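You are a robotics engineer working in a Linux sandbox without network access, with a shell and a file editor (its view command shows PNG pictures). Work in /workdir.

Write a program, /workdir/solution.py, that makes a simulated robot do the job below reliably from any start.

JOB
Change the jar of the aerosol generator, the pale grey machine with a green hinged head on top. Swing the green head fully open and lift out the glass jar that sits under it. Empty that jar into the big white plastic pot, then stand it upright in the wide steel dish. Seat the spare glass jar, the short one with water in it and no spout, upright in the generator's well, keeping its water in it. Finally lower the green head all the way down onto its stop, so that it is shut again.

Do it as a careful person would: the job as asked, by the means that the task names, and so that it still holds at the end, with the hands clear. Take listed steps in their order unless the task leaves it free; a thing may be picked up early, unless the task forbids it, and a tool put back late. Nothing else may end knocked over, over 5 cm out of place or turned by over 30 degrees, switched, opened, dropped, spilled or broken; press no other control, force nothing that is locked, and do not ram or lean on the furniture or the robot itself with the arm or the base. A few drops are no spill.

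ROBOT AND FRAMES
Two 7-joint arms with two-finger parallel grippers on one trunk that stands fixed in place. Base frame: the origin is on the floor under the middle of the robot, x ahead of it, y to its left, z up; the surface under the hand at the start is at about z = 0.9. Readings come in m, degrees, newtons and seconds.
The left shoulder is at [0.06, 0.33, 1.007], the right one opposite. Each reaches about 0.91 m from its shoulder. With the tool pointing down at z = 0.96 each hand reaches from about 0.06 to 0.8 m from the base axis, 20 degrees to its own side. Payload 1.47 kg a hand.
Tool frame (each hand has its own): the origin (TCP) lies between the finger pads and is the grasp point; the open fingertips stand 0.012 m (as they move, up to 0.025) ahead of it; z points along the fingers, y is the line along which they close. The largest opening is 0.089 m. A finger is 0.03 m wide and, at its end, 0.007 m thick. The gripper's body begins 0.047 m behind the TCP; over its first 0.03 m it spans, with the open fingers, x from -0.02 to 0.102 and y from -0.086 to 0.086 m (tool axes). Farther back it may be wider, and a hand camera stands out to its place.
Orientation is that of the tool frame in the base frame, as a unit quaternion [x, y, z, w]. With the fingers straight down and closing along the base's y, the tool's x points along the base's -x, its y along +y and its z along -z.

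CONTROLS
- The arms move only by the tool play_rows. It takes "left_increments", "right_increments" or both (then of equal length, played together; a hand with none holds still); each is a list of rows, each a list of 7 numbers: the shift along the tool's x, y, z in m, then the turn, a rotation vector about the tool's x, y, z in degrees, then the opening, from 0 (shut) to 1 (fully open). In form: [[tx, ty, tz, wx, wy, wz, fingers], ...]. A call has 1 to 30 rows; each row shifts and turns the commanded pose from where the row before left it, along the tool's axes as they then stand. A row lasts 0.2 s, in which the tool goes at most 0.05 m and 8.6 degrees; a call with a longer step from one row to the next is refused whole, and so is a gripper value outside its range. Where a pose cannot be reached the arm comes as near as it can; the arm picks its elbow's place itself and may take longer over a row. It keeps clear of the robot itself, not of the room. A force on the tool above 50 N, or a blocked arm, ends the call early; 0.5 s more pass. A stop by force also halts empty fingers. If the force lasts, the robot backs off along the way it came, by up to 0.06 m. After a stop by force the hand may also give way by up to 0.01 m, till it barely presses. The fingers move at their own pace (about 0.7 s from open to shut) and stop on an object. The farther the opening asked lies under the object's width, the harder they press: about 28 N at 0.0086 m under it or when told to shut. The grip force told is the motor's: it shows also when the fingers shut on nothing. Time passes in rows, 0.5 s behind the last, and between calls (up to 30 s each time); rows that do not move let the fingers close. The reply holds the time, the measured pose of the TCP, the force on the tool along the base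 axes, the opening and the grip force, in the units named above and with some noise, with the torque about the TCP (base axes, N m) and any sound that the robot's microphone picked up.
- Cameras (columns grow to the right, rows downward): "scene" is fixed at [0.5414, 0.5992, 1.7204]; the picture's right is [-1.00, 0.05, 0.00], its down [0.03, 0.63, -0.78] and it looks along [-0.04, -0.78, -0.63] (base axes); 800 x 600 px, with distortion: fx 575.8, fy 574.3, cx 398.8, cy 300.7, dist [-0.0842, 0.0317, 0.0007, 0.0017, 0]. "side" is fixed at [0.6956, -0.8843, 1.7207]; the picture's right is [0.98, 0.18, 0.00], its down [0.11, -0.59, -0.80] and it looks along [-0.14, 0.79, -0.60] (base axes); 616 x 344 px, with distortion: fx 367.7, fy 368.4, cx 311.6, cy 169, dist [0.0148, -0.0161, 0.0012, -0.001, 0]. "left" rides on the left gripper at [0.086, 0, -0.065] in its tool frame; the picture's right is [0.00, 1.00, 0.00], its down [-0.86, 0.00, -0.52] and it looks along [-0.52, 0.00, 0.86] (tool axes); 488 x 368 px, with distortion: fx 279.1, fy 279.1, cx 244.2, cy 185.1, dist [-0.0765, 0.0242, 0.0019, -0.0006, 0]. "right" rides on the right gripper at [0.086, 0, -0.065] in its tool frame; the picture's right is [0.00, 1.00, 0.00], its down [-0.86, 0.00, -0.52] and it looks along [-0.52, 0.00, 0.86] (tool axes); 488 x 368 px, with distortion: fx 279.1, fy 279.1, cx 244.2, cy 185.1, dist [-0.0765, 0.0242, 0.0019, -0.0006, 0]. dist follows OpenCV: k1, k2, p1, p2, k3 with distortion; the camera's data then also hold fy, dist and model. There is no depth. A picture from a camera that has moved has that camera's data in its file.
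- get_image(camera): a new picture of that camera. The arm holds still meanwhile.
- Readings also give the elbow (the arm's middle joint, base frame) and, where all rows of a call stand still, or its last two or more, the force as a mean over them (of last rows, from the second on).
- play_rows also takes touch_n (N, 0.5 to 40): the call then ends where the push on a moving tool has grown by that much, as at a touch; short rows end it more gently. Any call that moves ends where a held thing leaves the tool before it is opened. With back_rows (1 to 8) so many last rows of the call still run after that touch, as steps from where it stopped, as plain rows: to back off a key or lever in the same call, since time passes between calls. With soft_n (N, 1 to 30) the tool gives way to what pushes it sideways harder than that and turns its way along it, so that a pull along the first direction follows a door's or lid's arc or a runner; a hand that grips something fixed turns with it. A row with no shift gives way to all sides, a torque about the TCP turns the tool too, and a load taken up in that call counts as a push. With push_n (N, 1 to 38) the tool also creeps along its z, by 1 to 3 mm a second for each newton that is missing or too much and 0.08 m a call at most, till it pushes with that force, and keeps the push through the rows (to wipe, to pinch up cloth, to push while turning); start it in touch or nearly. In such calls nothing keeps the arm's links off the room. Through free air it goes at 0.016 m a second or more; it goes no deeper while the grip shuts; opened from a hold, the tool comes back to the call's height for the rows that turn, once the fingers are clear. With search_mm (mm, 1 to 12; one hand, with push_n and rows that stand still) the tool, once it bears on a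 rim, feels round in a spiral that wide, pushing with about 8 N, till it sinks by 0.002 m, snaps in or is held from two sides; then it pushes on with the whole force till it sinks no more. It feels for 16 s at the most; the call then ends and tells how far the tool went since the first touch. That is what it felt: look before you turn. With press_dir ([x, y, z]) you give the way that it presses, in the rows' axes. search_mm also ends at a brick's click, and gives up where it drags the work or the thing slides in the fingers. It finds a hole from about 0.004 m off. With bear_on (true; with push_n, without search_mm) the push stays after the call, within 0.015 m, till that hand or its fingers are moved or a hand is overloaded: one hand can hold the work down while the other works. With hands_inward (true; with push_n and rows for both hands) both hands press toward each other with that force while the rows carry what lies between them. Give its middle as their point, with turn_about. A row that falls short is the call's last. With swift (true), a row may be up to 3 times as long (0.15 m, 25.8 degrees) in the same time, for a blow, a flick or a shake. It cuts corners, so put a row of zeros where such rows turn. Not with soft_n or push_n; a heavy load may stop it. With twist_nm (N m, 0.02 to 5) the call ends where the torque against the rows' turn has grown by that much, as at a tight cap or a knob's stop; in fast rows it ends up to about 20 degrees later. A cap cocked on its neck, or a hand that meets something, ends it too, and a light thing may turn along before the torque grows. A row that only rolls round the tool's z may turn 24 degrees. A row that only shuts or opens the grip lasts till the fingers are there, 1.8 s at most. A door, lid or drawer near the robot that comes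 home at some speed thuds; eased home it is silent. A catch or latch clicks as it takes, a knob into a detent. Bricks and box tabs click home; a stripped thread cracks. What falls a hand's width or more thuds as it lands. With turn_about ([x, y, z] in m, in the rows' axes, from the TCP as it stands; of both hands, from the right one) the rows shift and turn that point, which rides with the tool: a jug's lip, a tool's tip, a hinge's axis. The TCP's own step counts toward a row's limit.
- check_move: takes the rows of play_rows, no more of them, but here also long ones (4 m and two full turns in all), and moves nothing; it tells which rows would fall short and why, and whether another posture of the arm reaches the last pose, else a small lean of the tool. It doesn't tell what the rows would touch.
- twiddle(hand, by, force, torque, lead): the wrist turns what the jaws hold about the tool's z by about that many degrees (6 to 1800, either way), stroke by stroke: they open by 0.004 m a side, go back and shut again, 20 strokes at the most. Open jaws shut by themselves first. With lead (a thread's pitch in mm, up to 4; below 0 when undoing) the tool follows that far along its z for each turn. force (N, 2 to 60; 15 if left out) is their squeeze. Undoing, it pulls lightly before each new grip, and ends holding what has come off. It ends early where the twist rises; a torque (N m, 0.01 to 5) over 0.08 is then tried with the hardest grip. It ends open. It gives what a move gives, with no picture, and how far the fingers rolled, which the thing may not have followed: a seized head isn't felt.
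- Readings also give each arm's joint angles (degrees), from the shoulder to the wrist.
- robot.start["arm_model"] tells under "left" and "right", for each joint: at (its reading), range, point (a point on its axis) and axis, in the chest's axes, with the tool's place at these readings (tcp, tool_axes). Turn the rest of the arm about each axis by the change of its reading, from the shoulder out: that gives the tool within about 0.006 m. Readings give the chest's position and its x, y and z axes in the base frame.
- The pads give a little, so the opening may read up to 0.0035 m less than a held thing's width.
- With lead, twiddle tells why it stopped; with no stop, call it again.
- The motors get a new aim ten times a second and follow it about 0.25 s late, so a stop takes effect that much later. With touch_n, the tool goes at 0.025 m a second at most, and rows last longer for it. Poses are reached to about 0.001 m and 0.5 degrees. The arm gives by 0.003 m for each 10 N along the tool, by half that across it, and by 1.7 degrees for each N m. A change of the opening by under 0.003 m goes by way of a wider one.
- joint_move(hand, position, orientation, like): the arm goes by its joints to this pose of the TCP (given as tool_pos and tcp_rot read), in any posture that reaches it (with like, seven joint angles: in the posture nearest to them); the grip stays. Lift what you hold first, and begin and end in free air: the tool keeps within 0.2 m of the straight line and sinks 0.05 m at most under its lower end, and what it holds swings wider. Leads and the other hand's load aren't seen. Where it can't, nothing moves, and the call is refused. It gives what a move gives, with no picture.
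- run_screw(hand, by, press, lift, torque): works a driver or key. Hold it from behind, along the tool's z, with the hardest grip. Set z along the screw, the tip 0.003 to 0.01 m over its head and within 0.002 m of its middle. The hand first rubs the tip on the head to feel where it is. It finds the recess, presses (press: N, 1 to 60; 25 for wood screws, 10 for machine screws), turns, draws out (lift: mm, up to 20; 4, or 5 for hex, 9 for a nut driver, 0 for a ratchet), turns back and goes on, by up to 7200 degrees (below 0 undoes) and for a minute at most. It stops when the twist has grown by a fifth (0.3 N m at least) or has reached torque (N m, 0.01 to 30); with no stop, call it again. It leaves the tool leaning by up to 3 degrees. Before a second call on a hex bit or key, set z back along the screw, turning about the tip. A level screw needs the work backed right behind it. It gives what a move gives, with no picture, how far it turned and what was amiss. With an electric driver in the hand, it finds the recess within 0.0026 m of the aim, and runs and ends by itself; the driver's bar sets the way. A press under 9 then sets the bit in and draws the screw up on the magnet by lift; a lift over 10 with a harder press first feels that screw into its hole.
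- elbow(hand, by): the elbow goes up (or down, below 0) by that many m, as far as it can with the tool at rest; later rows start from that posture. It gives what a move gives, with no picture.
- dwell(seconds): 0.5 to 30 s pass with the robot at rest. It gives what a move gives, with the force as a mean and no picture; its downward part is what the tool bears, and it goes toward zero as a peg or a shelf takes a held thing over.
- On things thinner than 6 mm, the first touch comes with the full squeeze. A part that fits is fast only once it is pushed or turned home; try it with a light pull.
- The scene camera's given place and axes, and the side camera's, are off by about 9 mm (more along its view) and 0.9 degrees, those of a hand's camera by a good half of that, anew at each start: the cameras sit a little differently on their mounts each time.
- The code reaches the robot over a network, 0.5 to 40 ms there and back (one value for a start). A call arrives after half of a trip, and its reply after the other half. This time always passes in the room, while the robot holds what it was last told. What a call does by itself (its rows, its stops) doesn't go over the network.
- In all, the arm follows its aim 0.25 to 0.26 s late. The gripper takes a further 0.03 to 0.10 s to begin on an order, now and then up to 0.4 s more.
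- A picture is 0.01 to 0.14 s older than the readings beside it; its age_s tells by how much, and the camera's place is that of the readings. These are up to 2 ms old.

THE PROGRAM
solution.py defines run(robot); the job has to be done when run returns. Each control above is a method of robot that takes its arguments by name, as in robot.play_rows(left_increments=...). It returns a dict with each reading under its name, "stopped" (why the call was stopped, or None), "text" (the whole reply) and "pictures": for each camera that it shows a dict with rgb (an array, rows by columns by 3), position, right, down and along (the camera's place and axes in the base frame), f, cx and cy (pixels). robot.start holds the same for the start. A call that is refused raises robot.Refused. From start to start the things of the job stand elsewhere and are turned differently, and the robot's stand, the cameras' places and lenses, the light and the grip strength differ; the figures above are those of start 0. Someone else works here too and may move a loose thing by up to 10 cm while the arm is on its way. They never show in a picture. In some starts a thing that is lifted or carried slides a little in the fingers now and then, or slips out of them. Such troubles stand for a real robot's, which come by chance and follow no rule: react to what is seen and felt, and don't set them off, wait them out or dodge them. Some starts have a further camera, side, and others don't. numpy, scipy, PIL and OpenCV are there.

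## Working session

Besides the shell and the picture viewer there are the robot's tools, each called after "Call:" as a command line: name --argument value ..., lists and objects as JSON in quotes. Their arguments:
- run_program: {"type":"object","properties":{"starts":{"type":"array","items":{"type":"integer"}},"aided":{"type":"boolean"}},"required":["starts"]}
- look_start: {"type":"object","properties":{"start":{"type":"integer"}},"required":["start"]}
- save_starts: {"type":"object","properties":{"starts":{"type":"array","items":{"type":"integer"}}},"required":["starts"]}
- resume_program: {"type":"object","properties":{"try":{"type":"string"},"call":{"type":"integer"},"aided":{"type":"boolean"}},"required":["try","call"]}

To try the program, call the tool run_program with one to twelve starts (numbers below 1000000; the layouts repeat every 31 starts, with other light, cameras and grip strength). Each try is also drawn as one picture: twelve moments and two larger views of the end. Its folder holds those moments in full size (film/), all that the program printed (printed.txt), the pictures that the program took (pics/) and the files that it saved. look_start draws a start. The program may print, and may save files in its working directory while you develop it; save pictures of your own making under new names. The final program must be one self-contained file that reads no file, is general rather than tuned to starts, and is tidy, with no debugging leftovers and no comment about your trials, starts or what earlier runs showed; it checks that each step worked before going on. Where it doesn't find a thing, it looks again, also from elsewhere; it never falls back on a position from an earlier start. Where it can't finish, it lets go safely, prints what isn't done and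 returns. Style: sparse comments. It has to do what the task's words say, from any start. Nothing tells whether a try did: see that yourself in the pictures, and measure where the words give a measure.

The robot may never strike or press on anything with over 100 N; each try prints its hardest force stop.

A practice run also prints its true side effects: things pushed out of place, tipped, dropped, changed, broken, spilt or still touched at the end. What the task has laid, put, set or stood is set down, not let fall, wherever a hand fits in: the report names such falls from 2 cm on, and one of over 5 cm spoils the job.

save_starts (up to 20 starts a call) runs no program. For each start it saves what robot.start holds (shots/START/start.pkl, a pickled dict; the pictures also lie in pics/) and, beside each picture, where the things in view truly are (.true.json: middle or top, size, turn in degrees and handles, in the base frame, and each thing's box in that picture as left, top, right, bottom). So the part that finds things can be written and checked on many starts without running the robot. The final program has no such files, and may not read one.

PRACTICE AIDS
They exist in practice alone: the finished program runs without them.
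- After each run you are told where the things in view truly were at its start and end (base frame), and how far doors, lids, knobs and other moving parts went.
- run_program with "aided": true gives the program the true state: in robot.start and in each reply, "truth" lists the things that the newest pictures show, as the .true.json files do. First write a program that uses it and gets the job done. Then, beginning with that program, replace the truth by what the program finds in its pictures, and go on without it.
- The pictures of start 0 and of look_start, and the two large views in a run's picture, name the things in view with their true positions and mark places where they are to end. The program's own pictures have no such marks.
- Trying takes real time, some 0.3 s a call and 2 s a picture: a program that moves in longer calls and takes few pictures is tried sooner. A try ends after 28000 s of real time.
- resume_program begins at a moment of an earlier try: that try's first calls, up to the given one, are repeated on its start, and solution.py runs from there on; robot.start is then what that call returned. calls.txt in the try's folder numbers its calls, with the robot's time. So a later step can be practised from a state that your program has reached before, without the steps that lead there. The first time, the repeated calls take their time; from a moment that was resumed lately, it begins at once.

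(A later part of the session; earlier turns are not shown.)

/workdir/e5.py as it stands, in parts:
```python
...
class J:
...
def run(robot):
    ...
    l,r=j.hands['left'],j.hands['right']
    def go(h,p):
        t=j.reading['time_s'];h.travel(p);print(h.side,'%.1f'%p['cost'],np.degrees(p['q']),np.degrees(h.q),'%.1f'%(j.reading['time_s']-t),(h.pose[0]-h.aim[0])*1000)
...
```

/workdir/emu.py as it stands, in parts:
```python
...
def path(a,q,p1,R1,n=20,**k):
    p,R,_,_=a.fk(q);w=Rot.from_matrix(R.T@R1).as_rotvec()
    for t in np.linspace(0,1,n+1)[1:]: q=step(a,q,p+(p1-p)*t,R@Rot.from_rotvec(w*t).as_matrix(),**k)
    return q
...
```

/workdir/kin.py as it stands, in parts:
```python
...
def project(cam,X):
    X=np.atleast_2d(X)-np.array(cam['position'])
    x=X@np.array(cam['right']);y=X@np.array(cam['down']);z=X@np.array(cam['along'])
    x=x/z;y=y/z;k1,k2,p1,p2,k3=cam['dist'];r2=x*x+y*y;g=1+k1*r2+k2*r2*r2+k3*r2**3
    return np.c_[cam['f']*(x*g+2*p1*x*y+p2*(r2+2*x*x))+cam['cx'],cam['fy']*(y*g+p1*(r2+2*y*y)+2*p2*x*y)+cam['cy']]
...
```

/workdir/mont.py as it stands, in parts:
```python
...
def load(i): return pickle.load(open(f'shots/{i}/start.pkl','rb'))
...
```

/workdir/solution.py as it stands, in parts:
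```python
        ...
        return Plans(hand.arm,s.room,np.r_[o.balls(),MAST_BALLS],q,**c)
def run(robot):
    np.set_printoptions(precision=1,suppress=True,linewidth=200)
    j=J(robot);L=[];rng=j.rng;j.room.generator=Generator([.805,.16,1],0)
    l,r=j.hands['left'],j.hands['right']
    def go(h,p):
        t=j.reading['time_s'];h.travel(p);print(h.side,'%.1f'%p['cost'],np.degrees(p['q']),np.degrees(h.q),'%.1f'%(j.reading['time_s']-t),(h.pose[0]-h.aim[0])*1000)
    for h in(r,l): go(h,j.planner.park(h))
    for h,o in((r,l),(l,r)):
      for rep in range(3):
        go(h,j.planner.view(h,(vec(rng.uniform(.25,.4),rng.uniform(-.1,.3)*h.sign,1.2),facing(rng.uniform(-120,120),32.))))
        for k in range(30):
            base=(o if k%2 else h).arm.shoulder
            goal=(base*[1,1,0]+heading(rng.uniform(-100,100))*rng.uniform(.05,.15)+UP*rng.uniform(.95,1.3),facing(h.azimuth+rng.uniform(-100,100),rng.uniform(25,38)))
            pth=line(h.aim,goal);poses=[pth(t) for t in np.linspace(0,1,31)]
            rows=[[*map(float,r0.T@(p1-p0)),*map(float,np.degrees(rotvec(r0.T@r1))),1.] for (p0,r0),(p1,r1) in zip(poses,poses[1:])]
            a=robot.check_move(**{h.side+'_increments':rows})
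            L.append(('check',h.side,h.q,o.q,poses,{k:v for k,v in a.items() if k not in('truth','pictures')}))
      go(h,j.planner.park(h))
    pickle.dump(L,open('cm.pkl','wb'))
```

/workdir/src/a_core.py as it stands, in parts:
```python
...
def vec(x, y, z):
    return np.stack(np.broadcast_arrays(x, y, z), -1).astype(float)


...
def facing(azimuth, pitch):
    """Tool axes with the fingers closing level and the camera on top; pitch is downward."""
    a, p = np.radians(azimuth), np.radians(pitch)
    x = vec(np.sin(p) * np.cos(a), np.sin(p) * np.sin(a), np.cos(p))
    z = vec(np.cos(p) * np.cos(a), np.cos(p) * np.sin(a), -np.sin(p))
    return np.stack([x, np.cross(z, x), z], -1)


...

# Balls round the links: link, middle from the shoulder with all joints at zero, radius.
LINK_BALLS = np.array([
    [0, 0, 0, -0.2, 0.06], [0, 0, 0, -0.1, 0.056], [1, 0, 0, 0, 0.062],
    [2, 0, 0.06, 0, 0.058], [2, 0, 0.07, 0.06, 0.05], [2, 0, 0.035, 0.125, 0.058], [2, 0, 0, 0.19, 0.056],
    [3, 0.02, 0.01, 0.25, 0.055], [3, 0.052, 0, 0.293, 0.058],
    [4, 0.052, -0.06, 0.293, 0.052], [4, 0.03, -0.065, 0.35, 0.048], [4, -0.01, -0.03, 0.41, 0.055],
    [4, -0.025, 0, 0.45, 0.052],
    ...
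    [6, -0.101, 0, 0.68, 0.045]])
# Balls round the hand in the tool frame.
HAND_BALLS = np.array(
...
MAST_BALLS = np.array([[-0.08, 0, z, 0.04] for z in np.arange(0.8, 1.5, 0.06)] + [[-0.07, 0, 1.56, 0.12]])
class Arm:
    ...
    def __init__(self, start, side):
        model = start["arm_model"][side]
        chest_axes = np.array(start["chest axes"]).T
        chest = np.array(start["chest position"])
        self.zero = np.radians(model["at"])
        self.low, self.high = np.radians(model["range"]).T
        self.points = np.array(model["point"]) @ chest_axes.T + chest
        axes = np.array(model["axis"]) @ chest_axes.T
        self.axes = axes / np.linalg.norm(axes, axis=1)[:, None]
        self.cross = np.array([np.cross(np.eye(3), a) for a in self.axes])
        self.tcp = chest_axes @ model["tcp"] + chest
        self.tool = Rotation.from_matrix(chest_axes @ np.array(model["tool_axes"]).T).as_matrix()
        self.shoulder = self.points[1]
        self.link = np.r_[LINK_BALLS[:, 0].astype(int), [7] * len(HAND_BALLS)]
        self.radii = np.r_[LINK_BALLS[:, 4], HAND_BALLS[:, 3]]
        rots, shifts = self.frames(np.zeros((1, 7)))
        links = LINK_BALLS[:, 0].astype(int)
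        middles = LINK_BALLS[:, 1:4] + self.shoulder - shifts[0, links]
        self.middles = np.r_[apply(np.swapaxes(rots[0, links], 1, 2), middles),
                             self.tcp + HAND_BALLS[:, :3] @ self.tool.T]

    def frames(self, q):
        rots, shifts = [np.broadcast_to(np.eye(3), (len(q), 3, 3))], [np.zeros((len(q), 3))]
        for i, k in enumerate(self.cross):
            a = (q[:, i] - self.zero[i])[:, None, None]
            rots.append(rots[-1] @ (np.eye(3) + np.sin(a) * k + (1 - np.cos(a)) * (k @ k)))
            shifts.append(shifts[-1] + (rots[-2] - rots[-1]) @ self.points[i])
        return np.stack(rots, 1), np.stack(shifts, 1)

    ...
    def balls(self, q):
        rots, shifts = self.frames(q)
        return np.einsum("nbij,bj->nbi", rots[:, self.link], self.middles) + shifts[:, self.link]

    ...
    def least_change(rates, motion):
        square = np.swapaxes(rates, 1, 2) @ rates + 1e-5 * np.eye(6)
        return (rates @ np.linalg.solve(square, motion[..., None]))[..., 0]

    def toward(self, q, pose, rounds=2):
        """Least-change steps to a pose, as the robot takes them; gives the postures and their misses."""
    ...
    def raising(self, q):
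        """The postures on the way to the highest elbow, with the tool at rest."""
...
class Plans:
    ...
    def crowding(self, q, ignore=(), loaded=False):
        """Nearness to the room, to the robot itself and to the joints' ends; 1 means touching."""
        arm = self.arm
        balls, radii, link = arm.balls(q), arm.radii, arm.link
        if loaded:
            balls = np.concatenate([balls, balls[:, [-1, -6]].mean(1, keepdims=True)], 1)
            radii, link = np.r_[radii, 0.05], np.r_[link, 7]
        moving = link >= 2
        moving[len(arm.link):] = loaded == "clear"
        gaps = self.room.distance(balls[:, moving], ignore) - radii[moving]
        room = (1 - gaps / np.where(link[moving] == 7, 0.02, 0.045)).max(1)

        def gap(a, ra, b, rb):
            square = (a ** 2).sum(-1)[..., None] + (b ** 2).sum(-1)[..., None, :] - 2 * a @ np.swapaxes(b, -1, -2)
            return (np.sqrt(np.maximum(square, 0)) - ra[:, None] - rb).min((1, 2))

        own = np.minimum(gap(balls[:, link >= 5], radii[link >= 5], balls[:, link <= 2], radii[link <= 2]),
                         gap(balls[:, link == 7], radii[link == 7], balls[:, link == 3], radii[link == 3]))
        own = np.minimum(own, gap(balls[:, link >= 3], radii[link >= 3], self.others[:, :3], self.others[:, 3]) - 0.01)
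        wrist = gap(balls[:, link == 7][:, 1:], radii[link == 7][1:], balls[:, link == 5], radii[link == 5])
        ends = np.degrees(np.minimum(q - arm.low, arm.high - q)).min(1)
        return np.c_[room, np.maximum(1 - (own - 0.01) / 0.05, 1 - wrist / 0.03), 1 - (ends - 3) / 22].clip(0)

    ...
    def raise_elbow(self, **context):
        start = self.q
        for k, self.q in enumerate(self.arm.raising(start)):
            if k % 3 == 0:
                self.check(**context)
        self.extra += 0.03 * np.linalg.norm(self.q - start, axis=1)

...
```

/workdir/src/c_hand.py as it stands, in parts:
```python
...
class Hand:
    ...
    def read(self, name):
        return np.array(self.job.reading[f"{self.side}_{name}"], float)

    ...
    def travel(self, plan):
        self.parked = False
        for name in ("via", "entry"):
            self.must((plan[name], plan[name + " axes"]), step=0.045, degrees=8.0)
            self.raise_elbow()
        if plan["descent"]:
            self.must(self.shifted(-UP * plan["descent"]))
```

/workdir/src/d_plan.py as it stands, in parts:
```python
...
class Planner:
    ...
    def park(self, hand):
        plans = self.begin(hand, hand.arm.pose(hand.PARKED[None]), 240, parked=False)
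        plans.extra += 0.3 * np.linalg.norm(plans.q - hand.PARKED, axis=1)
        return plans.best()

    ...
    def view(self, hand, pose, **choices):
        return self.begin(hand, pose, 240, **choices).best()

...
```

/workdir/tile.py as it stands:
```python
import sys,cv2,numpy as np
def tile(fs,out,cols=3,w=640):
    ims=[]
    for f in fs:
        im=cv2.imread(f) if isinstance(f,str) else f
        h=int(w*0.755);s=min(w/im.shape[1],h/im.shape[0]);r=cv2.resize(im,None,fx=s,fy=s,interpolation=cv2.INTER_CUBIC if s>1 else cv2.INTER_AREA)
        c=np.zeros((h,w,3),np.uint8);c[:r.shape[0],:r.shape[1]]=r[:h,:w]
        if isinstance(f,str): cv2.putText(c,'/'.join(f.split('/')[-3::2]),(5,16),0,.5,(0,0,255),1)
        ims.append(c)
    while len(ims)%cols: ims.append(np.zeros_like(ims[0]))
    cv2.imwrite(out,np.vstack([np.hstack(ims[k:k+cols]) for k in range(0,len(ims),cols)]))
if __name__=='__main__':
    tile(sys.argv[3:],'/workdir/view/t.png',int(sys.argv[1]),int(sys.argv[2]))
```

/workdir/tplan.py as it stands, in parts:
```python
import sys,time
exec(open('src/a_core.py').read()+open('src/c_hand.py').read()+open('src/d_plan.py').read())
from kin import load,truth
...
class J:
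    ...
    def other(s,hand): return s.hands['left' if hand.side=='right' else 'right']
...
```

```bash
cd /workdir; cat > /tmp/t2.py <<'EOF'
import sys;sys.path.insert(0,'/workdir')
exec(open('tplan.py').read().split("if __name__")[0])
import pickle,re,collections
L=pickle.load(open('runs/011_start2/cm.pkl','rb'))
j=J(2);res=collections.defaultdict(list);okmin=[]
def gaps(h,q,oq):
    a=h.arm;b=a.balls(q)[0];o=j.other(h).balls(oq);link=a.link
    def g(m,B,rB,lk):
        D=np.linalg.norm(b[m][:,None]-B,axis=-1)-a.radii[m][:,None]-rB;k=np.unravel_index(D.argmin(),D.shape);return round(D.min()*1000),int(np.nonzero(m)[0][k[0]]),int(lk[k[1]])
    n=np.arange(len(link))
    return dict(other=g(link>=3,o[:,:3],o[:,3],n),mast=g(link>=3,MAST_BALLS[:,:3],MAST_BALLS[:,3],np.arange(20)),own=g(link>=5,b[link<=2],a.radii[link<=2],n),h3=g(link==7,b[link==3],a.radii[link==3],n[link==3]),wr=g((link==7)&(n>20),b[link==5],a.radii[link==5],n[link==5]))
for _,side,q,oq,poses,a in L:
    h=j.hands[side];m=re.search(r'\(row (\d+): (.*?); short by ([\d.]+)',a['text'])
    row=int(m[1]) if m else 31;q=q[None];G=[];Q=[]
    for p in poses[1:min(row+1,31)]: q,_=h.arm.toward(q,p,4);G.append(gaps(h,q,oq));Q.append(q[0])
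    if row>2: okmin.append([min(g[k][0] for g in G[:row-1]) for k in G[0]])
    if m and row>1:
        g=G[-1];k=min(('other','mast','own'),key=lambda k:g[k][0])
        res[m[2]].append((k,g[k],G[-2][k][0],g['h3'][0],g['wr'][0],float(m[3]),int(np.degrees(np.minimum(Q[-1]-h.arm.low,h.arm.high-Q[-1])).min())))
for k,v in res.items():
    print(k,len(v))
    for x in sorted(v,key=lambda x:-x[1][0])[:14]: print('   ',x)
print(np.sort(np.array(okmin),0)[:8].T)
EOF
python3 /tmp/t2.py
```

```text
the arm would meet the robot's body 34
    ('own', (70, 28, 2), 78, 156, 66, 0.01, 0)
    ('own', (51, 28, 2), 62, 137, 48, 0.011, 0)
    ('own', (46, 28, 2), 57, 158, 70, 0.009, 0)
    ('own', (42, 25, 3), 54, 291, 69, 0.007, 0)
    ('own', (12, 23, 2), 19, 151, 71, 0.013, 21)
    ('own', (6, 33, 2), 14, 227, 75, 0.007, 0)
    ('own', (5, 27, 2), 12, 201, 70, 0.01, 19)
    ('own', (4, 33, 2), 9, 226, 74, 0.009, 0)
    ('own', (4, 33, 2), 13, 134, 51, 0.004, 0)
    ('own', (2, 23, 2), 8, 222, 75, 0.009, 0)
    ('own', (2, 28, 2), 13, 201, 71, 0.02, 33)
    ('own', (1, 33, 2), 7, 228, 75, 0.009, 0)
    ('own', (1, 23, 3), 4, 156, 68, 0.008, 0)
    ('own', (1, 28, 2), 9, 194, 69, 0.007, 7)
the arm would meet the other arm 63
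    ('other', (118, 25, 4), 115, 340, 74, 0.016, 0)
    ('other', (88, 33, 2), 101, 359, 71, 0.01, 70)
    ('other', (79, 33, 2), 96, 357, 70, 0.013, 50)
    ('other', (78, 33, 2), 96, 359, 69, 0.017, 50)
    ('own', (77, 13, 5), 121, 331, 78, 0.006, 0)
    ('mast', (76, 16, 5), 78, 324, 77, 0.008, 32)
    ('other', (73, 28, 2), 86, 356, 69, 0.009, 48)
    ('mast', (71, 18, 7), 68, 339, 71, 0.018, 47)
    ('other', (58, 33, 2), 68, 360, 69, 0.014, 62)
    ('other', (55, 30, 6), 64, 355, 69, 0.011, 55)
    ('other', (29, 25, 5), 77, 356, 73, 0.004, 0)
    ('other', (27, 33, 6), 40, 360, 72, 0.021, 71)
    ('other', (25, 28, 5), 39, 360, 69, 0.012, 69)
    ('other', (24, 28, 5), 42, 359, 69, 0.009, 57)
the arm is stretched 15
    ('other', (104, 14, 5), 136, 56, 12, 0.006, 5)
    ('other', (104, 28, 5), 108, 235, 70, 0.006, 24)
    ('other', (55, 28, 5), 66, 320, 69, 0.016, 12)
    ('other', (54, 14, 5), 67, 50, 7, 0.011, 0)
    ('mast', (43, 11, 7), 29, 87, 30, 0.008, 26)
    ('other', (40, 28, 4), 45, 228, 70, 0.013, 19)
    ('other', (24, 14, 5), 37, 95, 31, 0.018, 24)
    ('other', (21, 28, 7), 35, 297, 69, 0.017, 20)
    ('other', (20, 28, 5), 37, 267, 69, 0.017, 21)
    ('other', (20, 14, 5), 37, 86, 30, 0.011, 22)
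    ('other', (13, 14, 7), 26, 140, 56, 0.02, 33)
    ('other', (10, 14, 5), 24, 77, 24, 0.005, 20)
    ('other', (5, 30, 9), 8, 331, 73, 0.006, 38)
    ('other', (4, 15, 8), 14, 131, 51, 0.006, 35)
joint 2, 4 at its end (1 is at the shoulder) 1
    ('own', (10, 14, 2), 12, 305, 79, 0.006, 0)
joint 3, 4 at its end (1 is at the shoulder) 1
    ('own', (22, 16, 2), 28, 327, 71, 0.009, 0)
joint 1, 2 at its end (1 is at the shoulder) 2
    ('own', (91, 23, 2), 90, 287, 71, 0.005, 0)
    ('own', (19, 25, 2), 30, 268, 69, 0.009, 0)
joint 3 at its end (1 is at the shoulder) 1
    ('own', (140, 13, 6), 138, 331, 72, 0.014, 0)
[[-54 -27 -24 -23 -21 -19  -9  -7]
 [-76 -71 -71 -69 -67 -61 -57 -52]
 [-16 -14  -9  -2  -1  -1   0   0]
 [ 39  46  50  52  58  66  80  84]
 [-32 -23 -18  -8  -7  -6  12  19]]
```

```bash
cd /workdir; cat >> /tmp/t2.py <<'EOF'
print('======')
out=[]
for _,side,q,oq,poses,a in L:
    h=j.hands[side];m=re.search(r'\(row (\d+): (.*?); short by ([\d.]+)',a['text'])
    if not m or 'other' not in m[2]: continue
    row=int(m[1]);q=q[None]
    for p in poses[1:row+1]: q,_=h.arm.toward(q,p,4)
    if np.degrees(np.minimum(q[0]-h.arm.low,h.arm.high-q[0])).min()<5: continue
    g=gaps(h,q,oq);o=j.other(h)
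    out.append((g['other'],side[0],float(m[3]),(p[0]-o.arm.shoulder).round(2).tolist(),p[1][:,2].round(1).tolist(),np.degrees(oq).round().astype(int).tolist()))
for o in sorted(out,reverse=True)[:16]+sorted(out)[:3]: print(o)
print(np.percentile([o[0][0] for o in out],[10,25,50,75,90]))
EOF
python3 /tmp/t2.py | sed -n '/======/,$p'
```

```text
======
((89, 30, 6), 'r', 0.005, [0.16, -0.13, 0.08], [0.6, 0.6, -0.5], [-37, -27, -17, 84, -10, 116, 13])
((88, 33, 2), 'r', 0.01, [0.12, -0.07, 0.11], [-0.4, 0.7, -0.5], [-37, -27, -17, 84, -10, 116, 13])
((88, 33, 2), 'r', 0.008, [0.11, -0.15, 0.05], [0.1, 0.9, -0.5], [-37, -27, -17, 84, -10, 116, 13])
((84, 33, 2), 'r', 0.008, [0.1, -0.16, 0.06], [0.5, 0.7, -0.6], [-37, -27, -17, 84, -10, 116, 13])
((79, 33, 2), 'r', 0.013, [0.13, -0.12, 0.03], [-0.2, 0.8, -0.5], [-37, -27, -17, 84, -10, 116, 13])
((78, 33, 2), 'r', 0.017, [0.12, -0.11, 0.05], [-0.2, 0.9, -0.5], [-37, -27, -17, 84, -10, 116, 13])
((74, 30, 6), 'r', 0.018, [0.11, -0.13, 0.08], [0.4, 0.8, -0.5], [-37, -27, -17, 84, -10, 116, 13])
((73, 28, 2), 'r', 0.009, [0.06, -0.14, -0.05], [-0.6, 0.6, -0.5], [-37, -27, -17, 84, -10, 116, 13])
((64, 30, 6), 'r', 0.017, [0.1, -0.18, 0.08], [0.8, 0.3, -0.5], [-37, -27, -17, 84, -10, 116, 13])
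((58, 33, 2), 'r', 0.014, [0.15, -0.06, 0.01], [-0.3, 0.8, -0.5], [-37, -27, -17, 84, -10, 116, 13])
((55, 30, 6), 'r', 0.011, [0.13, -0.09, 0.12], [0.4, 0.7, -0.5], [-37, -27, -17, 84, -10, 116, 13])
((39, 18, 6), 'r', 0.013, [0.17, -0.1, 0.05], [0.8, 0.3, -0.6], [-37, -27, -17, 84, -10, 116, 13])
((31, 19, 9), 'r', 0.006, [0.11, -0.14, 0.13], [0.8, 0.3, -0.5], [-37, -27, -17, 84, -10, 116, 13])
((27, 33, 6), 'r', 0.021, [0.07, -0.05, 0.17], [-0.3, 0.8, -0.5], [-37, -27, -17, 84, -10, 116, 13])
((27, 18, 9), 'r', 0.005, [0.19, -0.09, 0.06], [0.8, 0.3, -0.6], [-37, -27, -17, 84, -10, 116, 13])
((25, 30, 6), 'r', 0.007, [0.11, -0.11, 0.14], [0.8, 0.4, -0.5], [-37, -27, -17, 84, -10, 116, 13])
((-62, 20, 10), 'r', 0.006, [0.04, 0.08, 0.26], [0.1, 0.8, -0.6], [-37, -27, -17, 84, -10, 116, 13])
((-40, 20, 10), 'r', 0.013, [0.09, 0.02, 0.25], [0.5, 0.7, -0.6], [-37, -27, -17, 84, -10, 116, 13])
((-37, 29, 9), 'r', 0.005, [0.08, -0.01, 0.22], [0.4, 0.7, -0.6], [-37, -27, -17, 84, -10, 116, 13])
[-29.5  -10.25   9.    27.    76.  ]
```

```bash
cd /workdir; cat > /tmp/t3.py <<'EOF'
exec(open('/tmp/t2.py').read().split("for _,side")[0])
for n,(_,side,q,oq,poses,a) in enumerate(L):
    h=j.hands[side];m=re.search(r'\(row (\d+): (.*?); short by ([\d.]+) m and ([\d.]+)',a['text'])
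    if not m or 'other' not in m[2]: continue
    row=int(m[1]);q=q[None]
    for p in poses[1:row+1]: q,_=h.arm.toward(q,p,4)
    g=gaps(h,q,oq);o=j.other(h)
    if n<120: print(n//30,row,g['other'],m[3],m[4],(p[0]-o.arm.shoulder).round(2),p[1][:,2].round(1),np.degrees(q[0]).astype(int))
EOF
python3 /tmp/t3.py
```

```text
0 16 (74, 30, 6) 0.018 2.0 [ 0.11 -0.13  0.08] [ 0.4  0.8 -0.5] [ 34 -16  35 133 -79  -1  90]
0 17 (6, 19, 9) 0.004 0.0 [ 0.14 -0.14  0.16] [ 0.8  0.2 -0.5] [ 42   0  53 101 -59  77  96]
0 20 (-18, 20, 9) 0.015 0.0 [ 0.11 -0.1   0.2 ] [ 0.8  0.3 -0.5] [ 45   2  55  96 -64  76  91]
0 16 (31, 19, 9) 0.006 0.0 [ 0.11 -0.14  0.13] [ 0.8  0.3 -0.5] [ 40  -3  55 108 -58  71  98]
0 30 (-1, 33, 6) 0.011 2.0 [ 0.03 -0.09  0.18] [-0.1  0.9 -0.5] [125 -19 -37 128 -14   5   2]
0 16 (-25, 19, 9) 0.011 1.0 [ 0.15 -0.11  0.18] [ 0.9  0.2 -0.5] [ 45  10  57  92 -69  88  98]
0 20 (-34, 20, 9) 0.014 1.0 [ 0.13 -0.12  0.25] [ 0.8 -0.  -0.5] [ 65  27  56  61 -82 117  93]
0 14 (-22, 18, 9) 0.009 2.0 [ 0.14 -0.2   0.17] [ 0.8 -0.2 -0.5] [ 44  20  70  85 -70 120 113]
0 18 (-34, 30, 9) 0.013 2.0 [ 0.08 -0.08  0.25] [ 0.4  0.8 -0.6] [ 75 -11   9 108 -29  33  37]
0 17 (55, 30, 6) 0.011 1.0 [ 0.13 -0.09  0.12] [ 0.4  0.7 -0.5] [ 56 -10  18 125 -57  13  68]
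0 21 (-33, 20, 10) 0.014 0.0 [ 0.12 -0.04  0.26] [ 0.8  0.4 -0.5] [ 59  15  44  74 -68  78  77]
0 18 (-13, 30, 9) 0.003 0.0 [ 0.1  -0.09  0.22] [ 0.6  0.6 -0.5] [ 57  -9  30 106 -48  45  68]
0 15 (-26, 19, 9) 0.008 1.0 [ 0.14 -0.15  0.18] [ 0.8 -0.  -0.6] [ 46  15  61  86 -66 103 104]
1 23 (78, 33, 2) 0.017 2.0 [ 0.12 -0.11  0.05] [-0.2  0.9 -0.5] [  45   -9   25  130   93   31 -106]
1 25 (84, 33, 2) 0.008 0.0 [ 0.1  -0.16  0.06] [ 0.5  0.7 -0.6] [  7 -60  70 138  70  26 -17]
1 24 (16, 20, 9) 0.01 1.0 [ 0.1  -0.17  0.16] [ 0.9  0.  -0.5] [-23 -87  56 101  38  78  40]
1 20 (-11, 18, 9) 0.018 2.0 [ 0.16 -0.09  0.13] [ 0.8  0.2 -0.5] [-28 -80  68 101  43  56  34]
1 25 (-37, 29, 9) 0.005 0.0 [ 0.08 -0.01  0.22] [ 0.4  0.7 -0.6] [-20 -44  78  93  49  41  -6]
1 29 (73, 28, 2) 0.009 1.0 [ 0.06 -0.14 -0.05] [-0.6  0.6 -0.5] [  57    3    8  130   81   56 -126]
1 24 (88, 33, 2) 0.01 1.0 [ 0.12 -0.07  0.11] [-0.4  0.7 -0.5] [ 44   0  23 110  63  44 -86]
1 23 (79, 33, 2) 0.013 1.0 [ 0.13 -0.12  0.03] [-0.2  0.8 -0.5] [ 43  -7  28 130  86  26 -99]
1 19 (17, 19, 9) 0.008 1.0 [ 0.13 -0.15  0.12] [ 0.8  0.1 -0.6] [-22 -84  62 105  41  69  38]
1 23 (25, 30, 6) 0.007 0.0 [ 0.11 -0.11  0.14] [ 0.8  0.4 -0.5] [-14 -79  66 114  51  47  19]
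1 21 (64, 30, 6) 0.017 2.0 [ 0.1  -0.18  0.08] [ 0.8  0.3 -0.5] [ -8 -90  64 123  49  58  29]
1 20 (-5, 20, 9) 0.009 1.0 [ 0.12 -0.1   0.18] [ 0.7  0.4 -0.6] [-21 -72  63 101  44  58  24]
1 23 (27, 33, 6) 0.021 2.0 [ 0.07 -0.05  0.17] [-0.3  0.8 -0.5] [ 38  -5  37 109  61  35 -72]
2 20 (89, 30, 6) 0.005 0.0 [ 0.16 -0.13  0.08] [ 0.6  0.6 -0.5] [  0 -45  73 132  28  14  19]
2 22 (-40, 20, 10) 0.013 0.0 [0.09 0.02 0.25] [ 0.5  0.7 -0.6] [-33 -29 100  82  11  37  21]
2 20 (88, 33, 2) 0.008 1.0 [ 0.11 -0.15  0.05] [ 0.1  0.9 -0.5] [128 -18 -39 148  40 -22 -43]
2 22 (-10, 20, 9) 0.015 0.0 [ 0.08 -0.04  0.17] [ 0.5  0.7 -0.5] [ -8 -38  80 109  20  22  20]
2 17 (-26, 19, 9) 0.007 1.0 [ 0.15 -0.08  0.22] [ 0.8  0.3 -0.5] [-25 -54  75  89  16  54  43]
2 24 (58, 33, 2) 0.014 2.0 [ 0.15 -0.06  0.01] [-0.3  0.8 -0.5] [  80    6  -13  118   91   37 -112]
2 30 (-62, 20, 10) 0.006 0.0 [0.04 0.08 0.26] [ 0.1  0.8 -0.6] [ 51  31  56  65 -48  43  27]
2 18 (27, 18, 9) 0.005 1.0 [ 0.19 -0.09  0.06] [ 0.8  0.3 -0.6] [-22 -58  84 112  24  35  44]
2 19 (39, 18, 6) 0.013 2.0 [ 0.17 -0.1   0.05] [ 0.8  0.3 -0.6] [-17 -60  83 117  26  33  43]
2 24 (-2, 19, 9) 0.014 0.0 [ 0.11 -0.03  0.15] [ 0.5  0.6 -0.6] [-16 -36  86 107  18  23  22]
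3 27 (18, 33, 3) 0.007 1.0 [ 0.1   0.13 -0.01] [-0.8 -0.4 -0.5] [  36   17   22  106   57   78 -121]
3 23 (15, 28, 3) 0.02 1.0 [0.12 0.09 0.01] [-0.5 -0.7 -0.6] [  31    8   34  116   66   48 -107]
3 30 (13, 21, 5) 0.017 0.0 [-0.02  0.14  0.01] [-0.1 -0.8 -0.6] [ 16 -50  69 141 109  40 -78]
3 21 (25, 28, 5) 0.012 0.0 [0.12 0.06 0.14] [-0.3 -0.8 -0.6] [ 21  -4  49 111  60  38 -75]
3 25 (11, 28, 4) 0.009 1.0 [0.08 0.11 0.04] [-0.6 -0.6 -0.5] [  31    2   33  116   66   58 -106]
3 26 (7, 15, 8) 0.01 2.0 [0.13 0.05 0.26] [ 0.8 -0.3 -0.6] [-47 -63  63  59  42  82  36]
3 24 (5, 25, 5) 0.015 0.0 [0.11 0.04 0.14] [ 0.1 -0.9 -0.5] [ -9 -25  83 112  74  19 -53]
3 25 (15, 25, 8) 0.007 0.0 [ 0.07 -0.01  0.26] [-0.2 -0.8 -0.6] [ 24  15  64  84   7  36 -26]
3 19 (24, 28, 5) 0.009 0.0 [0.11 0.1  0.13] [-0.  -0.9 -0.5] [ 10 -25  58 123  80  31 -71]
3 18 (10, 28, 4) 0.008 0.0 [0.13 0.12 0.08] [ 0.1 -0.8 -0.6] [  7 -28  64 129  86  24 -70]
```

```bash
cd /workdir; python3 - <<'EOF'
s=open('src/a_core.py').read()
s=s.replace("middles = LINK_BALLS[:, 1:4] + self.shoulder - shifts[0, links]","mirror = [1, -1 if side == \"left\" else 1, 1]\n        middles = LINK_BALLS[:, 1:4] * mirror + self.shoulder - shifts[0, links]")
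s=s.replace("# Balls round the links: link,","# Balls round the right arm's links: link,")
open('src/a_core.py','w').write(s)
EOF
python3 /tmp/t2.py | cut -c1-150 | grep -v "^    ('own'" | head -42; cat > /tmp/t4.py <<'EOF'
import sys;sys.path.insert(0,'/workdir')
exec(open('tplan.py').read().split("if __name__")[0])
from kin import project
from tile import tile
ims=[]
for i,cam in((13,'scene'),(1,'scene'),(26,'scene'),(0,'side')):
    j=J(i);c=j.robot.start['pictures'][cam];im=c['rgb'][:,:,::-1].copy()
    for h in j.hands.values():
        for b in h.balls():
            z=(b[:3]-c['position'])@c['along'];u=project(c,b[:3])[0]
            if z>.1 and abs(u).max()<2000: cv2.circle(im,tuple(int(x) for x in u),int(b[3]/z*c['f']),(0,0,255) if h.side=='left' else (255,0,0),1)
    ims.append(im)
tile(ims,'view/t.png',2,700)
EOF
python3 /tmp/t4.py
```

```text
the arm would meet the robot's body 34
the arm would meet the other arm 63
    ('other', (118, 25, 4), 115, 340, 69, 0.016, 0)
    ('other', (29, 16, 8), 51, 144, 55, 0.007, 39)
    ('other', (29, 25, 5), 77, 356, 69, 0.004, 0)
    ('mast', (26, 13, 9), 24, 337, 71, 0.004, 78)
    ('other', (25, 28, 5), 39, 360, 72, 0.012, 69)
    ('other', (24, 28, 5), 42, 359, 73, 0.009, 57)
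    ('other', (23, 33, 4), 36, 357, 70, 0.013, 50)
    ('other', (22, 28, 3), 33, 356, 69, 0.009, 48)
    ('other', (22, 33, 4), 32, 359, 71, 0.01, 70)
    ('other', (21, 27, 5), 29, 355, 75, 0.013, 0)
    ('other', (19, 33, 4), 29, 324, 77, 0.008, 32)
    ('other', (19, 16, 8), 37, 169, 70, 0.011, 40)
    ('other', (18, 30, 8), 29, 361, 70, 0.013, 72)
the arm is stretched 15
    ('other', (115, 16, 7), 160, 56, 12, 0.006, 5)
    ('other', (104, 28, 5), 108, 235, 70, 0.006, 24)
    ('other', (88, 16, 5), 94, 50, 7, 0.011, 0)
    ('other', (55, 28, 5), 66, 320, 72, 0.016, 12)
    ('other', (54, 29, 4), 68, 95, 31, 0.018, 24)
    ('mast', (52, 11, 8), 72, 87, 30, 0.008, 26)
    ('other', (47, 16, 7), 64, 86, 30, 0.011, 22)
    ('other', (43, 16, 7), 52, 77, 24, 0.005, 20)
    ('other', (40, 28, 4), 45, 228, 69, 0.013, 19)
    ('other', (34, 16, 7), 49, 140, 56, 0.02, 33)
    ('other', (24, 32, 7), 33, 331, 73, 0.006, 38)
    ('other', (23, 16, 8), 36, 131, 51, 0.006, 35)
    ('other', (21, 28, 7), 35, 297, 74, 0.017, 20)
    ('other', (20, 28, 5), 37, 267, 72, 0.017, 21)
joint 2, 4 at its end (1 is at the shoulder) 1
joint 3, 4 at its end (1 is at the shoulder) 1
joint 1, 2 at its end (1 is at the shoulder) 2
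joint 3 at its end (1 is at the shoulder) 1
[[  4   4   6   6   9   9  10  14]
 [-76 -71 -71 -67 -66 -61 -57 -52]
 [-36 -16  -9  -7  -2  -2  -1   0]
 [ 39  46  48  52  58  67  80  84]
 [-32 -23 -18  -8  -7  -6  12  19]]
======
((30, 20, 7), 'r', 0.009, [0.12, -0.1, 0.18], [0.7, 0.4, -0.6], [-37, -27, -17, 84, -10, 116, 13])
((29, 19, 7), 'r', 0.004, [0.14, -0.14, 0.16], [0.8, 0.2, -0.5], [-37, -27, -17, 84, -10, 116, 13])
```

View /workdir/view/t.png

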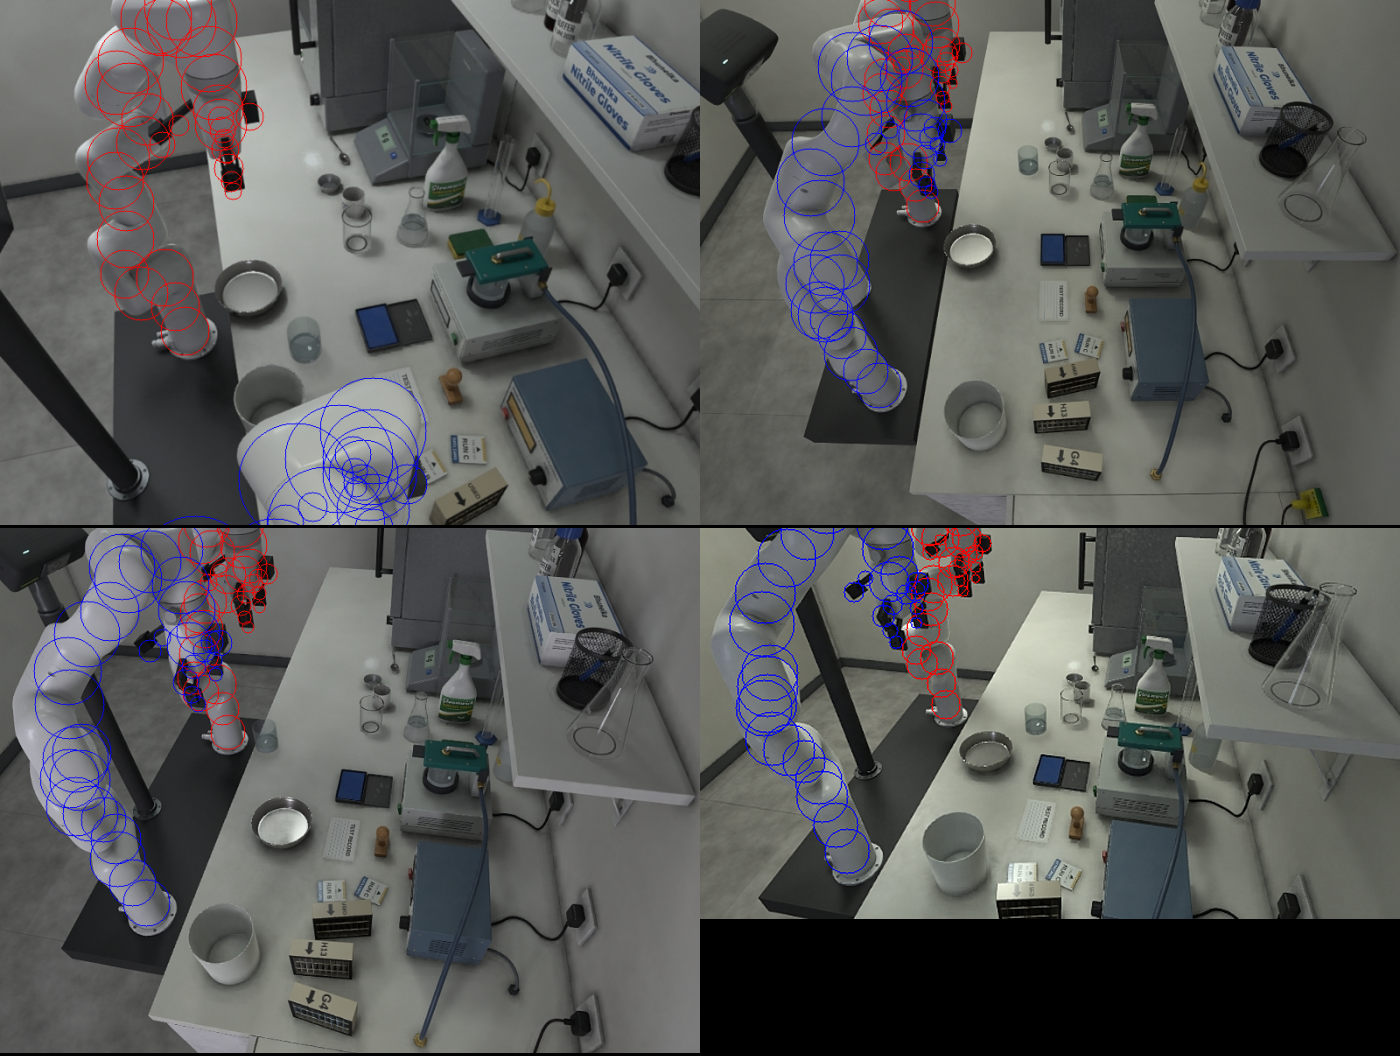

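```bash
cd /workdir; python3 - <<'EOF'
s=open('src/a_core.py').read()
s=s.replace("mirror = [1, -1 if side == \"left\" else 1, 1]\n        middles = LINK_BALLS[:, 1:4] * mirror + self.shoulder","middles = LINK_BALLS[:, 1:4] + self.shoulder")
a=s.index("# Balls round the right");b=s.index("# Balls round the hand")
s=s[:a]+'''# Balls round the links: link, middle from the shoulder with all joints at zero, radius. Offsets count both ways.
LINK_BALLS = np.array([[link, x, s * y, z, r] for link, x, y, z, r in (
    (0, 0, 0, -0.2, 0.06), (0, 0, 0, -0.1, 0.056), (1, 0, 0, 0, 0.062),
    (2, 0, 0.06, 0, 0.058), (2, 0, 0.07, 0.06, 0.05), (2, 0, 0.035, 0.125, 0.058), (2, 0, 0, 0.19, 0.056),
    (3, 0.02, 0, 0.25, 0.06), (3, 0.052, 0, 0.293, 0.058),
    (4, 0.052, 0.06, 0.293, 0.052), (4, 0.03, 0.065, 0.35, 0.048), (4, -0.01, 0.03, 0.41, 0.055),
    (4, -0.025, 0, 0.45, 0.052),
    (5, -0.025, 0, 0.52, 0.05), (5, -0.025, 0.04, 0.58, 0.042), (5, -0.025, 0.04, 0.635, 0.047),
    (6, -0.025, 0, 0.635, 0.05), (6, -0.065, 0, 0.635, 0.046), (6, -0.101, 0, 0.625, 0.046),
    (6, -0.101, 0, 0.68, 0.045)) for s in ((1, -1) if y else (1,))])
'''+s[b:]
s=s.replace("self.others[:, 3]) - 0.01)","self.others[:, 3]) - 0.022)")
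open('src/a_core.py','w').write(s)
s=open('e5.py').read()
s=s[:s.index("    def go(h,p)")]+'''    def raise_elbow(h):
        for by in rng.permutation([.3,.03,.01])[:1].tolist()+[.3,.02,.005]:
            q=h.q;t=j.reading['time_s'];j.reading=robot.elbow(hand=h.side,by=by);L.append((h.side,by,q,h.q,j.reading['time_s']-t,j.reading['text'][:150]))
    Hand.raise_elbow=raise_elbow
    for h in(r,l): h.travel(j.planner.park(h))
    for h,o in((r,l),(l,r)):
      for rep in range(5):
        p=j.planner.view(h,(vec(rng.uniform(.3,.5),rng.uniform(-.1,.4)*h.sign,1.2),facing(rng.uniform(-80,80),32.)))
        if p['cost']<3:
            h.travel(p);j.reading=robot.elbow(hand=h.side,by=-rng.uniform(.02,.1));raise_elbow(h)
      h.travel(j.planner.park(h))
    pickle.dump(L,open('el.pkl','wb'))
'''
open('e6.py','w').write(s)
EOF
cat src/a_core.py src/c_hand.py src/d_plan.py e6.py > solution.py
```

```text
(no output)
```

Call:
run_program --starts '[2]' --aided true

```text
start 2: the program crashed; ended at 124 s after 102 calls; force stops 0; side effects: none; picture: runs/012_start2/film.png
truly, at the start (base frame, m): generator head middle [0.824, 0.16, 1.091], turned to -0.0 degrees (shut 0.0, open 100.0); generator jar middle [0.805, 0.16, 1.039], turned -90.0 degrees; waste water pot middle [0.361, -0.141, 0.965], turned -137.0 degrees; steel parts dish middle [0.411, 0.093, 0.921], turned -99.0 degrees; spare jar middle [0.536, 0.336, 0.939], turned -131.0 degrees; well of the generator top [0.805, 0.16, 1.0], turned -90.0 degrees; absolute filter middle [0.595, -0.31, 0.95], turned -86.0 degrees; coarse filter middle [0.615, -0.405, 0.95], turned -99.0 degrees; clogged filter middle [0.62, -0.22, 0.95], turned -77.0 degrees
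truly, at the end (base frame, m): generator head middle [0.824, 0.16, 1.091], turned to -0.0 degrees (shut 0.0, open 100.0); generator jar middle [0.805, 0.16, 1.039], turned -90.0 degrees; waste water pot middle [0.361, -0.141, 0.965], turned -137.0 degrees; steel parts dish middle [0.411, 0.093, 0.921], turned -99.0 degrees; spare jar middle [0.536, 0.336, 0.939], turned -131.0 degrees; well of the generator top [0.805, 0.16, 1.0], turned -90.0 degrees
truly, parts that move: generator head turns from 0 (shut) to 100 (open) degrees: -0 at the start, -0 to -0 on the way, -0 at the end; fan speed dial turns from -120 (shut) to 120 (open) degrees: -120 at the start, -120 to -120 on the way, -120 at the end; fan switch turns from -12 (shut) to 12 (open) degrees: -12 at the start, -12 to -12 on the way, -12 at the end; generator switch turns from -12 (shut) to 12 (open) degrees: -12 at the start, -12 to -12 on the way, -12 at the end; top drawer slides from 0 (shut) to 475 (open) mm: 0 at the start, 0 to 0 on the way, 0 at the end
  STOP None ['right hand out of reach, approached as far as the arm can: row 8 (row 8: joint 6, 7 at its end (1 is at the shoulder); short by 0.017 m and 4.0 degrees)'] [ 0.1  0.2 -0. ] [-0.1 -0.1 -0.7]
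Traceback (most recent call last):
  File "solution.py", line 648, in run
    h.travel(j.planner.park(h))
    ~~~~~~~~^^^^^^^^^^^^^^^^^^^
  File "solution.py", line 470, in travel
    self.must((plan[name], plan[name + " axes"]), step=0.045, degrees=8.0)
    ~~~~~~~~~^^^^^^^^^^^^^^^^^^^^^^^^^^^^^^^^^^^^^^^^^^^^^^^^^^^^^^^^^^^^^
  File "solution.py", line 454, in must
    raise Failure(f"the {self.side} arm was stopped on its way")
<run_path>.Failure: the right arm was stopped on its way
```

```bash
cd /workdir; python3 - <<'EOF'
s=open('e6.py').read()
s=s.replace("def run(robot):\n","L=[]\ndef run(robot):\n    try: run1(robot)\n    except Failure as e: print(e)\n    pickle.dump(L,open('el.pkl','wb'))\ndef run1(robot):\n").replace("j=J(robot);L=[];","j=J(robot);").replace("rng.uniform(-80,80)","rng.uniform(-50,50)").replace("rng.uniform(.02,.1)","rng.uniform(.02,.06)")
s=s.replace("      h.travel(j.planner.park(h))\n","      p=j.planner.park(h);print(p['cost'],p['worst'],np.degrees(h.q));h.travel(p)\n")
open('e6.py','w').write(s)
EOF
cat src/a_core.py src/c_hand.py src/d_plan.py e6.py > solution.py
```

```text
(no output)
```

Call:
run_program --starts '[2]' --aided true

```text
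start 2: the program ran to its end; ended at 225 s after 190 calls; force stops 0; side effects: none; picture: runs/013_start2/film.png
truly, at the start (base frame, m): generator head middle [0.824, 0.16, 1.091], turned to -0.0 degrees (shut 0.0, open 100.0); generator jar middle [0.805, 0.16, 1.039], turned -90.0 degrees; waste water pot middle [0.361, -0.141, 0.965], turned -137.0 degrees; steel parts dish middle [0.411, 0.093, 0.921], turned -99.0 degrees; spare jar middle [0.536, 0.336, 0.939], turned -131.0 degrees; well of the generator top [0.805, 0.16, 1.0], turned -90.0 degrees; absolute filter middle [0.595, -0.31, 0.95], turned -86.0 degrees; coarse filter middle [0.615, -0.405, 0.95], turned -99.0 degrees; clogged filter middle [0.62, -0.22, 0.95], turned -77.0 degrees
truly, at the end (base frame, m): generator head middle [0.824, 0.16, 1.091], turned to -0.0 degrees (shut 0.0, open 100.0); generator jar middle [0.805, 0.16, 1.039], turned -90.0 degrees; waste water pot middle [0.361, -0.141, 0.965], turned -137.0 degrees; steel parts dish middle [0.411, 0.093, 0.921], turned -99.0 degrees; spare jar middle [0.536, 0.336, 0.939], turned -131.0 degrees; well of the generator top [0.805, 0.16, 1.0], turned -90.0 degrees
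truly, parts that move: generator head turns from 0 (shut) to 100 (open) degrees: -0 at the start, -0 to -0 on the way, -0 at the end; fan speed dial turns from -120 (shut) to 120 (open) degrees: -120 at the start, -120 to -120 on the way, -120 at the end; fan switch turns from -12 (shut) to 12 (open) degrees: -12 at the start, -12 to -12 on the way, -12 at the end; generator switch turns from -12 (shut) to 12 (open) degrees: -12 at the start, -12 to -12 on the way, -12 at the end; cleaner spray trigger turns from 0 (shut) to 20 (open) degrees: -0 at the start, -0 to -0 on the way, -0 at the end
0.09196962775765741 [0. 0. 0. 0.] [ 49.  -43.7   0.8 143.8 -14.9  22.8  18. ]
0.050178225628189306 [0. 0. 0. 0.] [-10.4 -55.4  -3.4 145.5  41.4  47.4 -55. ]
```

```bash
cd /workdir; cat > /tmp/t5.py <<'EOF'
import sys;sys.path.insert(0,'/workdir')
exec(open('tplan.py').read().split("if __name__")[0])
import pickle
L=pickle.load(open('runs/013_start2/el.pkl','rb'));j=J(2)
def ez(a,q):
    r,s=a.frames(q[None]);return (r[0,3]@a.points[3]+s[0,3])[2]
def slope(a,q):
    _,rates,lift=a.rates(q[None]);w=lift-a.least_change(rates,np.einsum("nj,njk->nk",lift,rates));return np.linalg.norm(w)
for side,by,q0,q1,t,text in L[:64]:
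    a=j.hands[side].arm
    top=list(a.raising(list(a.raising(q0[None]))[-1]))[-1][0]
    if np.abs(q1-q0).max()>.01 or by>.1: print(side[0],by,'t%.1f'%t,'gain %.1f left %.1f'%(1000*(ez(a,q1)-ez(a,q0)),1000*(ez(a,top)-ez(a,q1))),'moved %.2f to go %.2f'%(np.linalg.norm(q1-q0),np.linalg.norm(top-q1)),'slope %.4f -> %.4f'%(slope(a,q0),slope(a,q1)))
EOF
python3 /tmp/t5.py
```

```text
r 0.3 t0.8 gain 0.0 left 0.0 moved 0.00 to go 0.07 slope 0.0008 -> 0.0008
r 0.03 t1.2 gain 5.5 left 0.8 moved 0.54 to go 0.31 slope 0.0159 -> 0.0049
r 0.3 t0.8 gain -0.0 left 0.8 moved 0.00 to go 0.31 slope 0.0049 -> 0.0050
l 0.3 t1.1 gain 5.1 left 4.1 moved 0.32 to go 0.62 slope 0.0204 -> 0.0129
l 0.3 t0.8 gain -0.0 left 3.9 moved 0.00 to go 0.62 slope 0.0129 -> 0.0130
l 0.3 t0.8 gain 0.0 left 3.0 moved 0.00 to go 0.61 slope 0.0103 -> 0.0103
l 0.3 t0.8 gain 0.0 left 3.0 moved 0.00 to go 0.61 slope 0.0103 -> 0.0103
r 0.01 t1.0 gain 4.8 left 5.3 moved 0.23 to go 0.59 slope 0.0255 -> 0.0178
r 0.3 t0.8 gain -0.0 left 5.1 moved 0.00 to go 0.58 slope 0.0178 -> 0.0179
r 0.3 t1.1 gain 4.9 left 2.1 moved 0.43 to go 0.44 slope 0.0158 -> 0.0081
r 0.3 t0.8 gain -0.0 left 1.9 moved 0.00 to go 0.45 slope 0.0081 -> 0.0082
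r 0.01 t0.8 gain 5.0 left 50.1 moved 0.07 to go 2.04 slope 0.0725 -> 0.0674
r 0.3 t1.6 gain 46.4 left 3.7 moved 1.43 to go 0.62 slope 0.0674 -> 0.0113
r 0.03 t1.3 gain 25.9 left 0.5 moved 1.08 to go 0.24 slope 0.0359 -> 0.0084
r 0.3 t0.9 gain -0.0 left 1.0 moved 0.00 to go 0.24 slope 0.0084 -> 0.0086
r 0.3 t1.7 gain 66.7 left 4.9 moved 1.75 to go 0.65 slope 0.0566 -> 0.0167
r 0.3 t1.1 gain 5.5 left -0.0 moved 0.55 to go 0.09 slope 0.0167 -> 0.0025
r 0.3 t1.3 gain 24.2 left 4.5 moved 0.96 to go 0.55 slope 0.0359 -> 0.0148
r 0.3 t0.8 gain 0.0 left 4.2 moved 0.00 to go 0.56 slope 0.0148 -> 0.0148
r 0.3 t0.8 gain 0.0 left 0.9 moved 0.00 to go 0.23 slope 0.0074 -> 0.0074
r 0.01 t0.9 gain 5.6 left 10.6 moved 0.17 to go 0.72 slope 0.0346 -> 0.0285
r 0.3 t1.0 gain 6.3 left 4.3 moved 0.28 to go 0.44 slope 0.0285 -> 0.0182
r 0.01 t0.9 gain 7.3 left 44.3 moved 0.13 to go 1.51 slope 0.0559 -> 0.0523
r 0.3 t1.3 gain 36.5 left 7.9 moved 0.91 to go 0.62 slope 0.0523 -> 0.0251
r 0.02 t1.0 gain 5.1 left 3.0 moved 0.27 to go 0.35 slope 0.0251 -> 0.0147
r 0.3 t0.8 gain 0.0 left 2.2 moved 0.00 to go 0.36 slope 0.0129 -> 0.0129
r 0.3 t0.9 gain 0.0 left 2.2 moved 0.00 to go 0.36 slope 0.0129 -> 0.0129
r 0.3 t1.2 gain 14.3 left 0.9 moved 0.77 to go 0.29 slope 0.0349 -> 0.0060
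r 0.3 t0.8 gain -0.0 left 0.8 moved 0.00 to go 0.28 slope 0.0060 -> 0.0061
r 0.3 t1.3 gain 34.6 left 3.2 moved 0.96 to go 0.56 slope 0.0633 -> 0.0134
r 0.3 t0.8 gain -0.3 left 3.6 moved 0.00 to go 0.56 slope 0.0134 -> 0.0135
```

```bash
cd /workdir; python3 - <<'EOF'
import pickle
L=pickle.load(open('runs/005_start0/log.pkl','rb'))
for e in L:
    if e['tag'] in('spare_up','old_emptied','poured'): print(e['tag'],e['truth']['spare jar' if 'spare' in e['tag'] else 'generator jar'],e['reading'].keys())
print(L[-1]['truth']['generator head'])
print(L[-1]['reading']['text'])
EOF
```

```text
poured {'name': 'generator jar', 'centre': [0.37, -0.402, 1.129], 'size': [0.068, 0.068, 0.079], 'yaw': -53.0, 'tilt': 118, 'foot_top_z': [1.068, 1.19]} dict_keys(['stopped', 'text', 'taken'])
poured {'name': 'generator jar', 'centre': [0.37, -0.402, 1.129], 'size': [0.068, 0.068, 0.079], 'yaw': -53.0, 'tilt': 118, 'foot_top_z': [1.068, 1.19]} dict_keys(['stopped', 'text', 'taken'])
old_emptied {'name': 'generator jar', 'centre': [0.353, -0.403, 1.115], 'size': [0.068, 0.068, 0.079], 'yaw': -137.0, 'tilt': 4, 'foot_top_z': [1.072, 1.157]} dict_keys(['stopped', 'text', 'taken'])
spare_up {'name': 'spare jar', 'centre': [0.45, 0.122, 1.113], 'size': [0.068, 0.068, 0.079], 'yaw': -6.0, 'tilt': 0, 'foot_top_z': [1.074, 1.153]} dict_keys(['stopped', 'text', 'taken'])
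{'name': 'generator head', 'centre': [0.855, -0.09, 1.159], 'handles': [[0.869, -0.09, 1.244]], 'moves': 'turns', 'axis': [0.0, 1.0, 0.0], 'pivot': [0.844, -0.09, 1.09], 'now': 97.8, 'shut_open': [0.0, 100.0]}
taken
```

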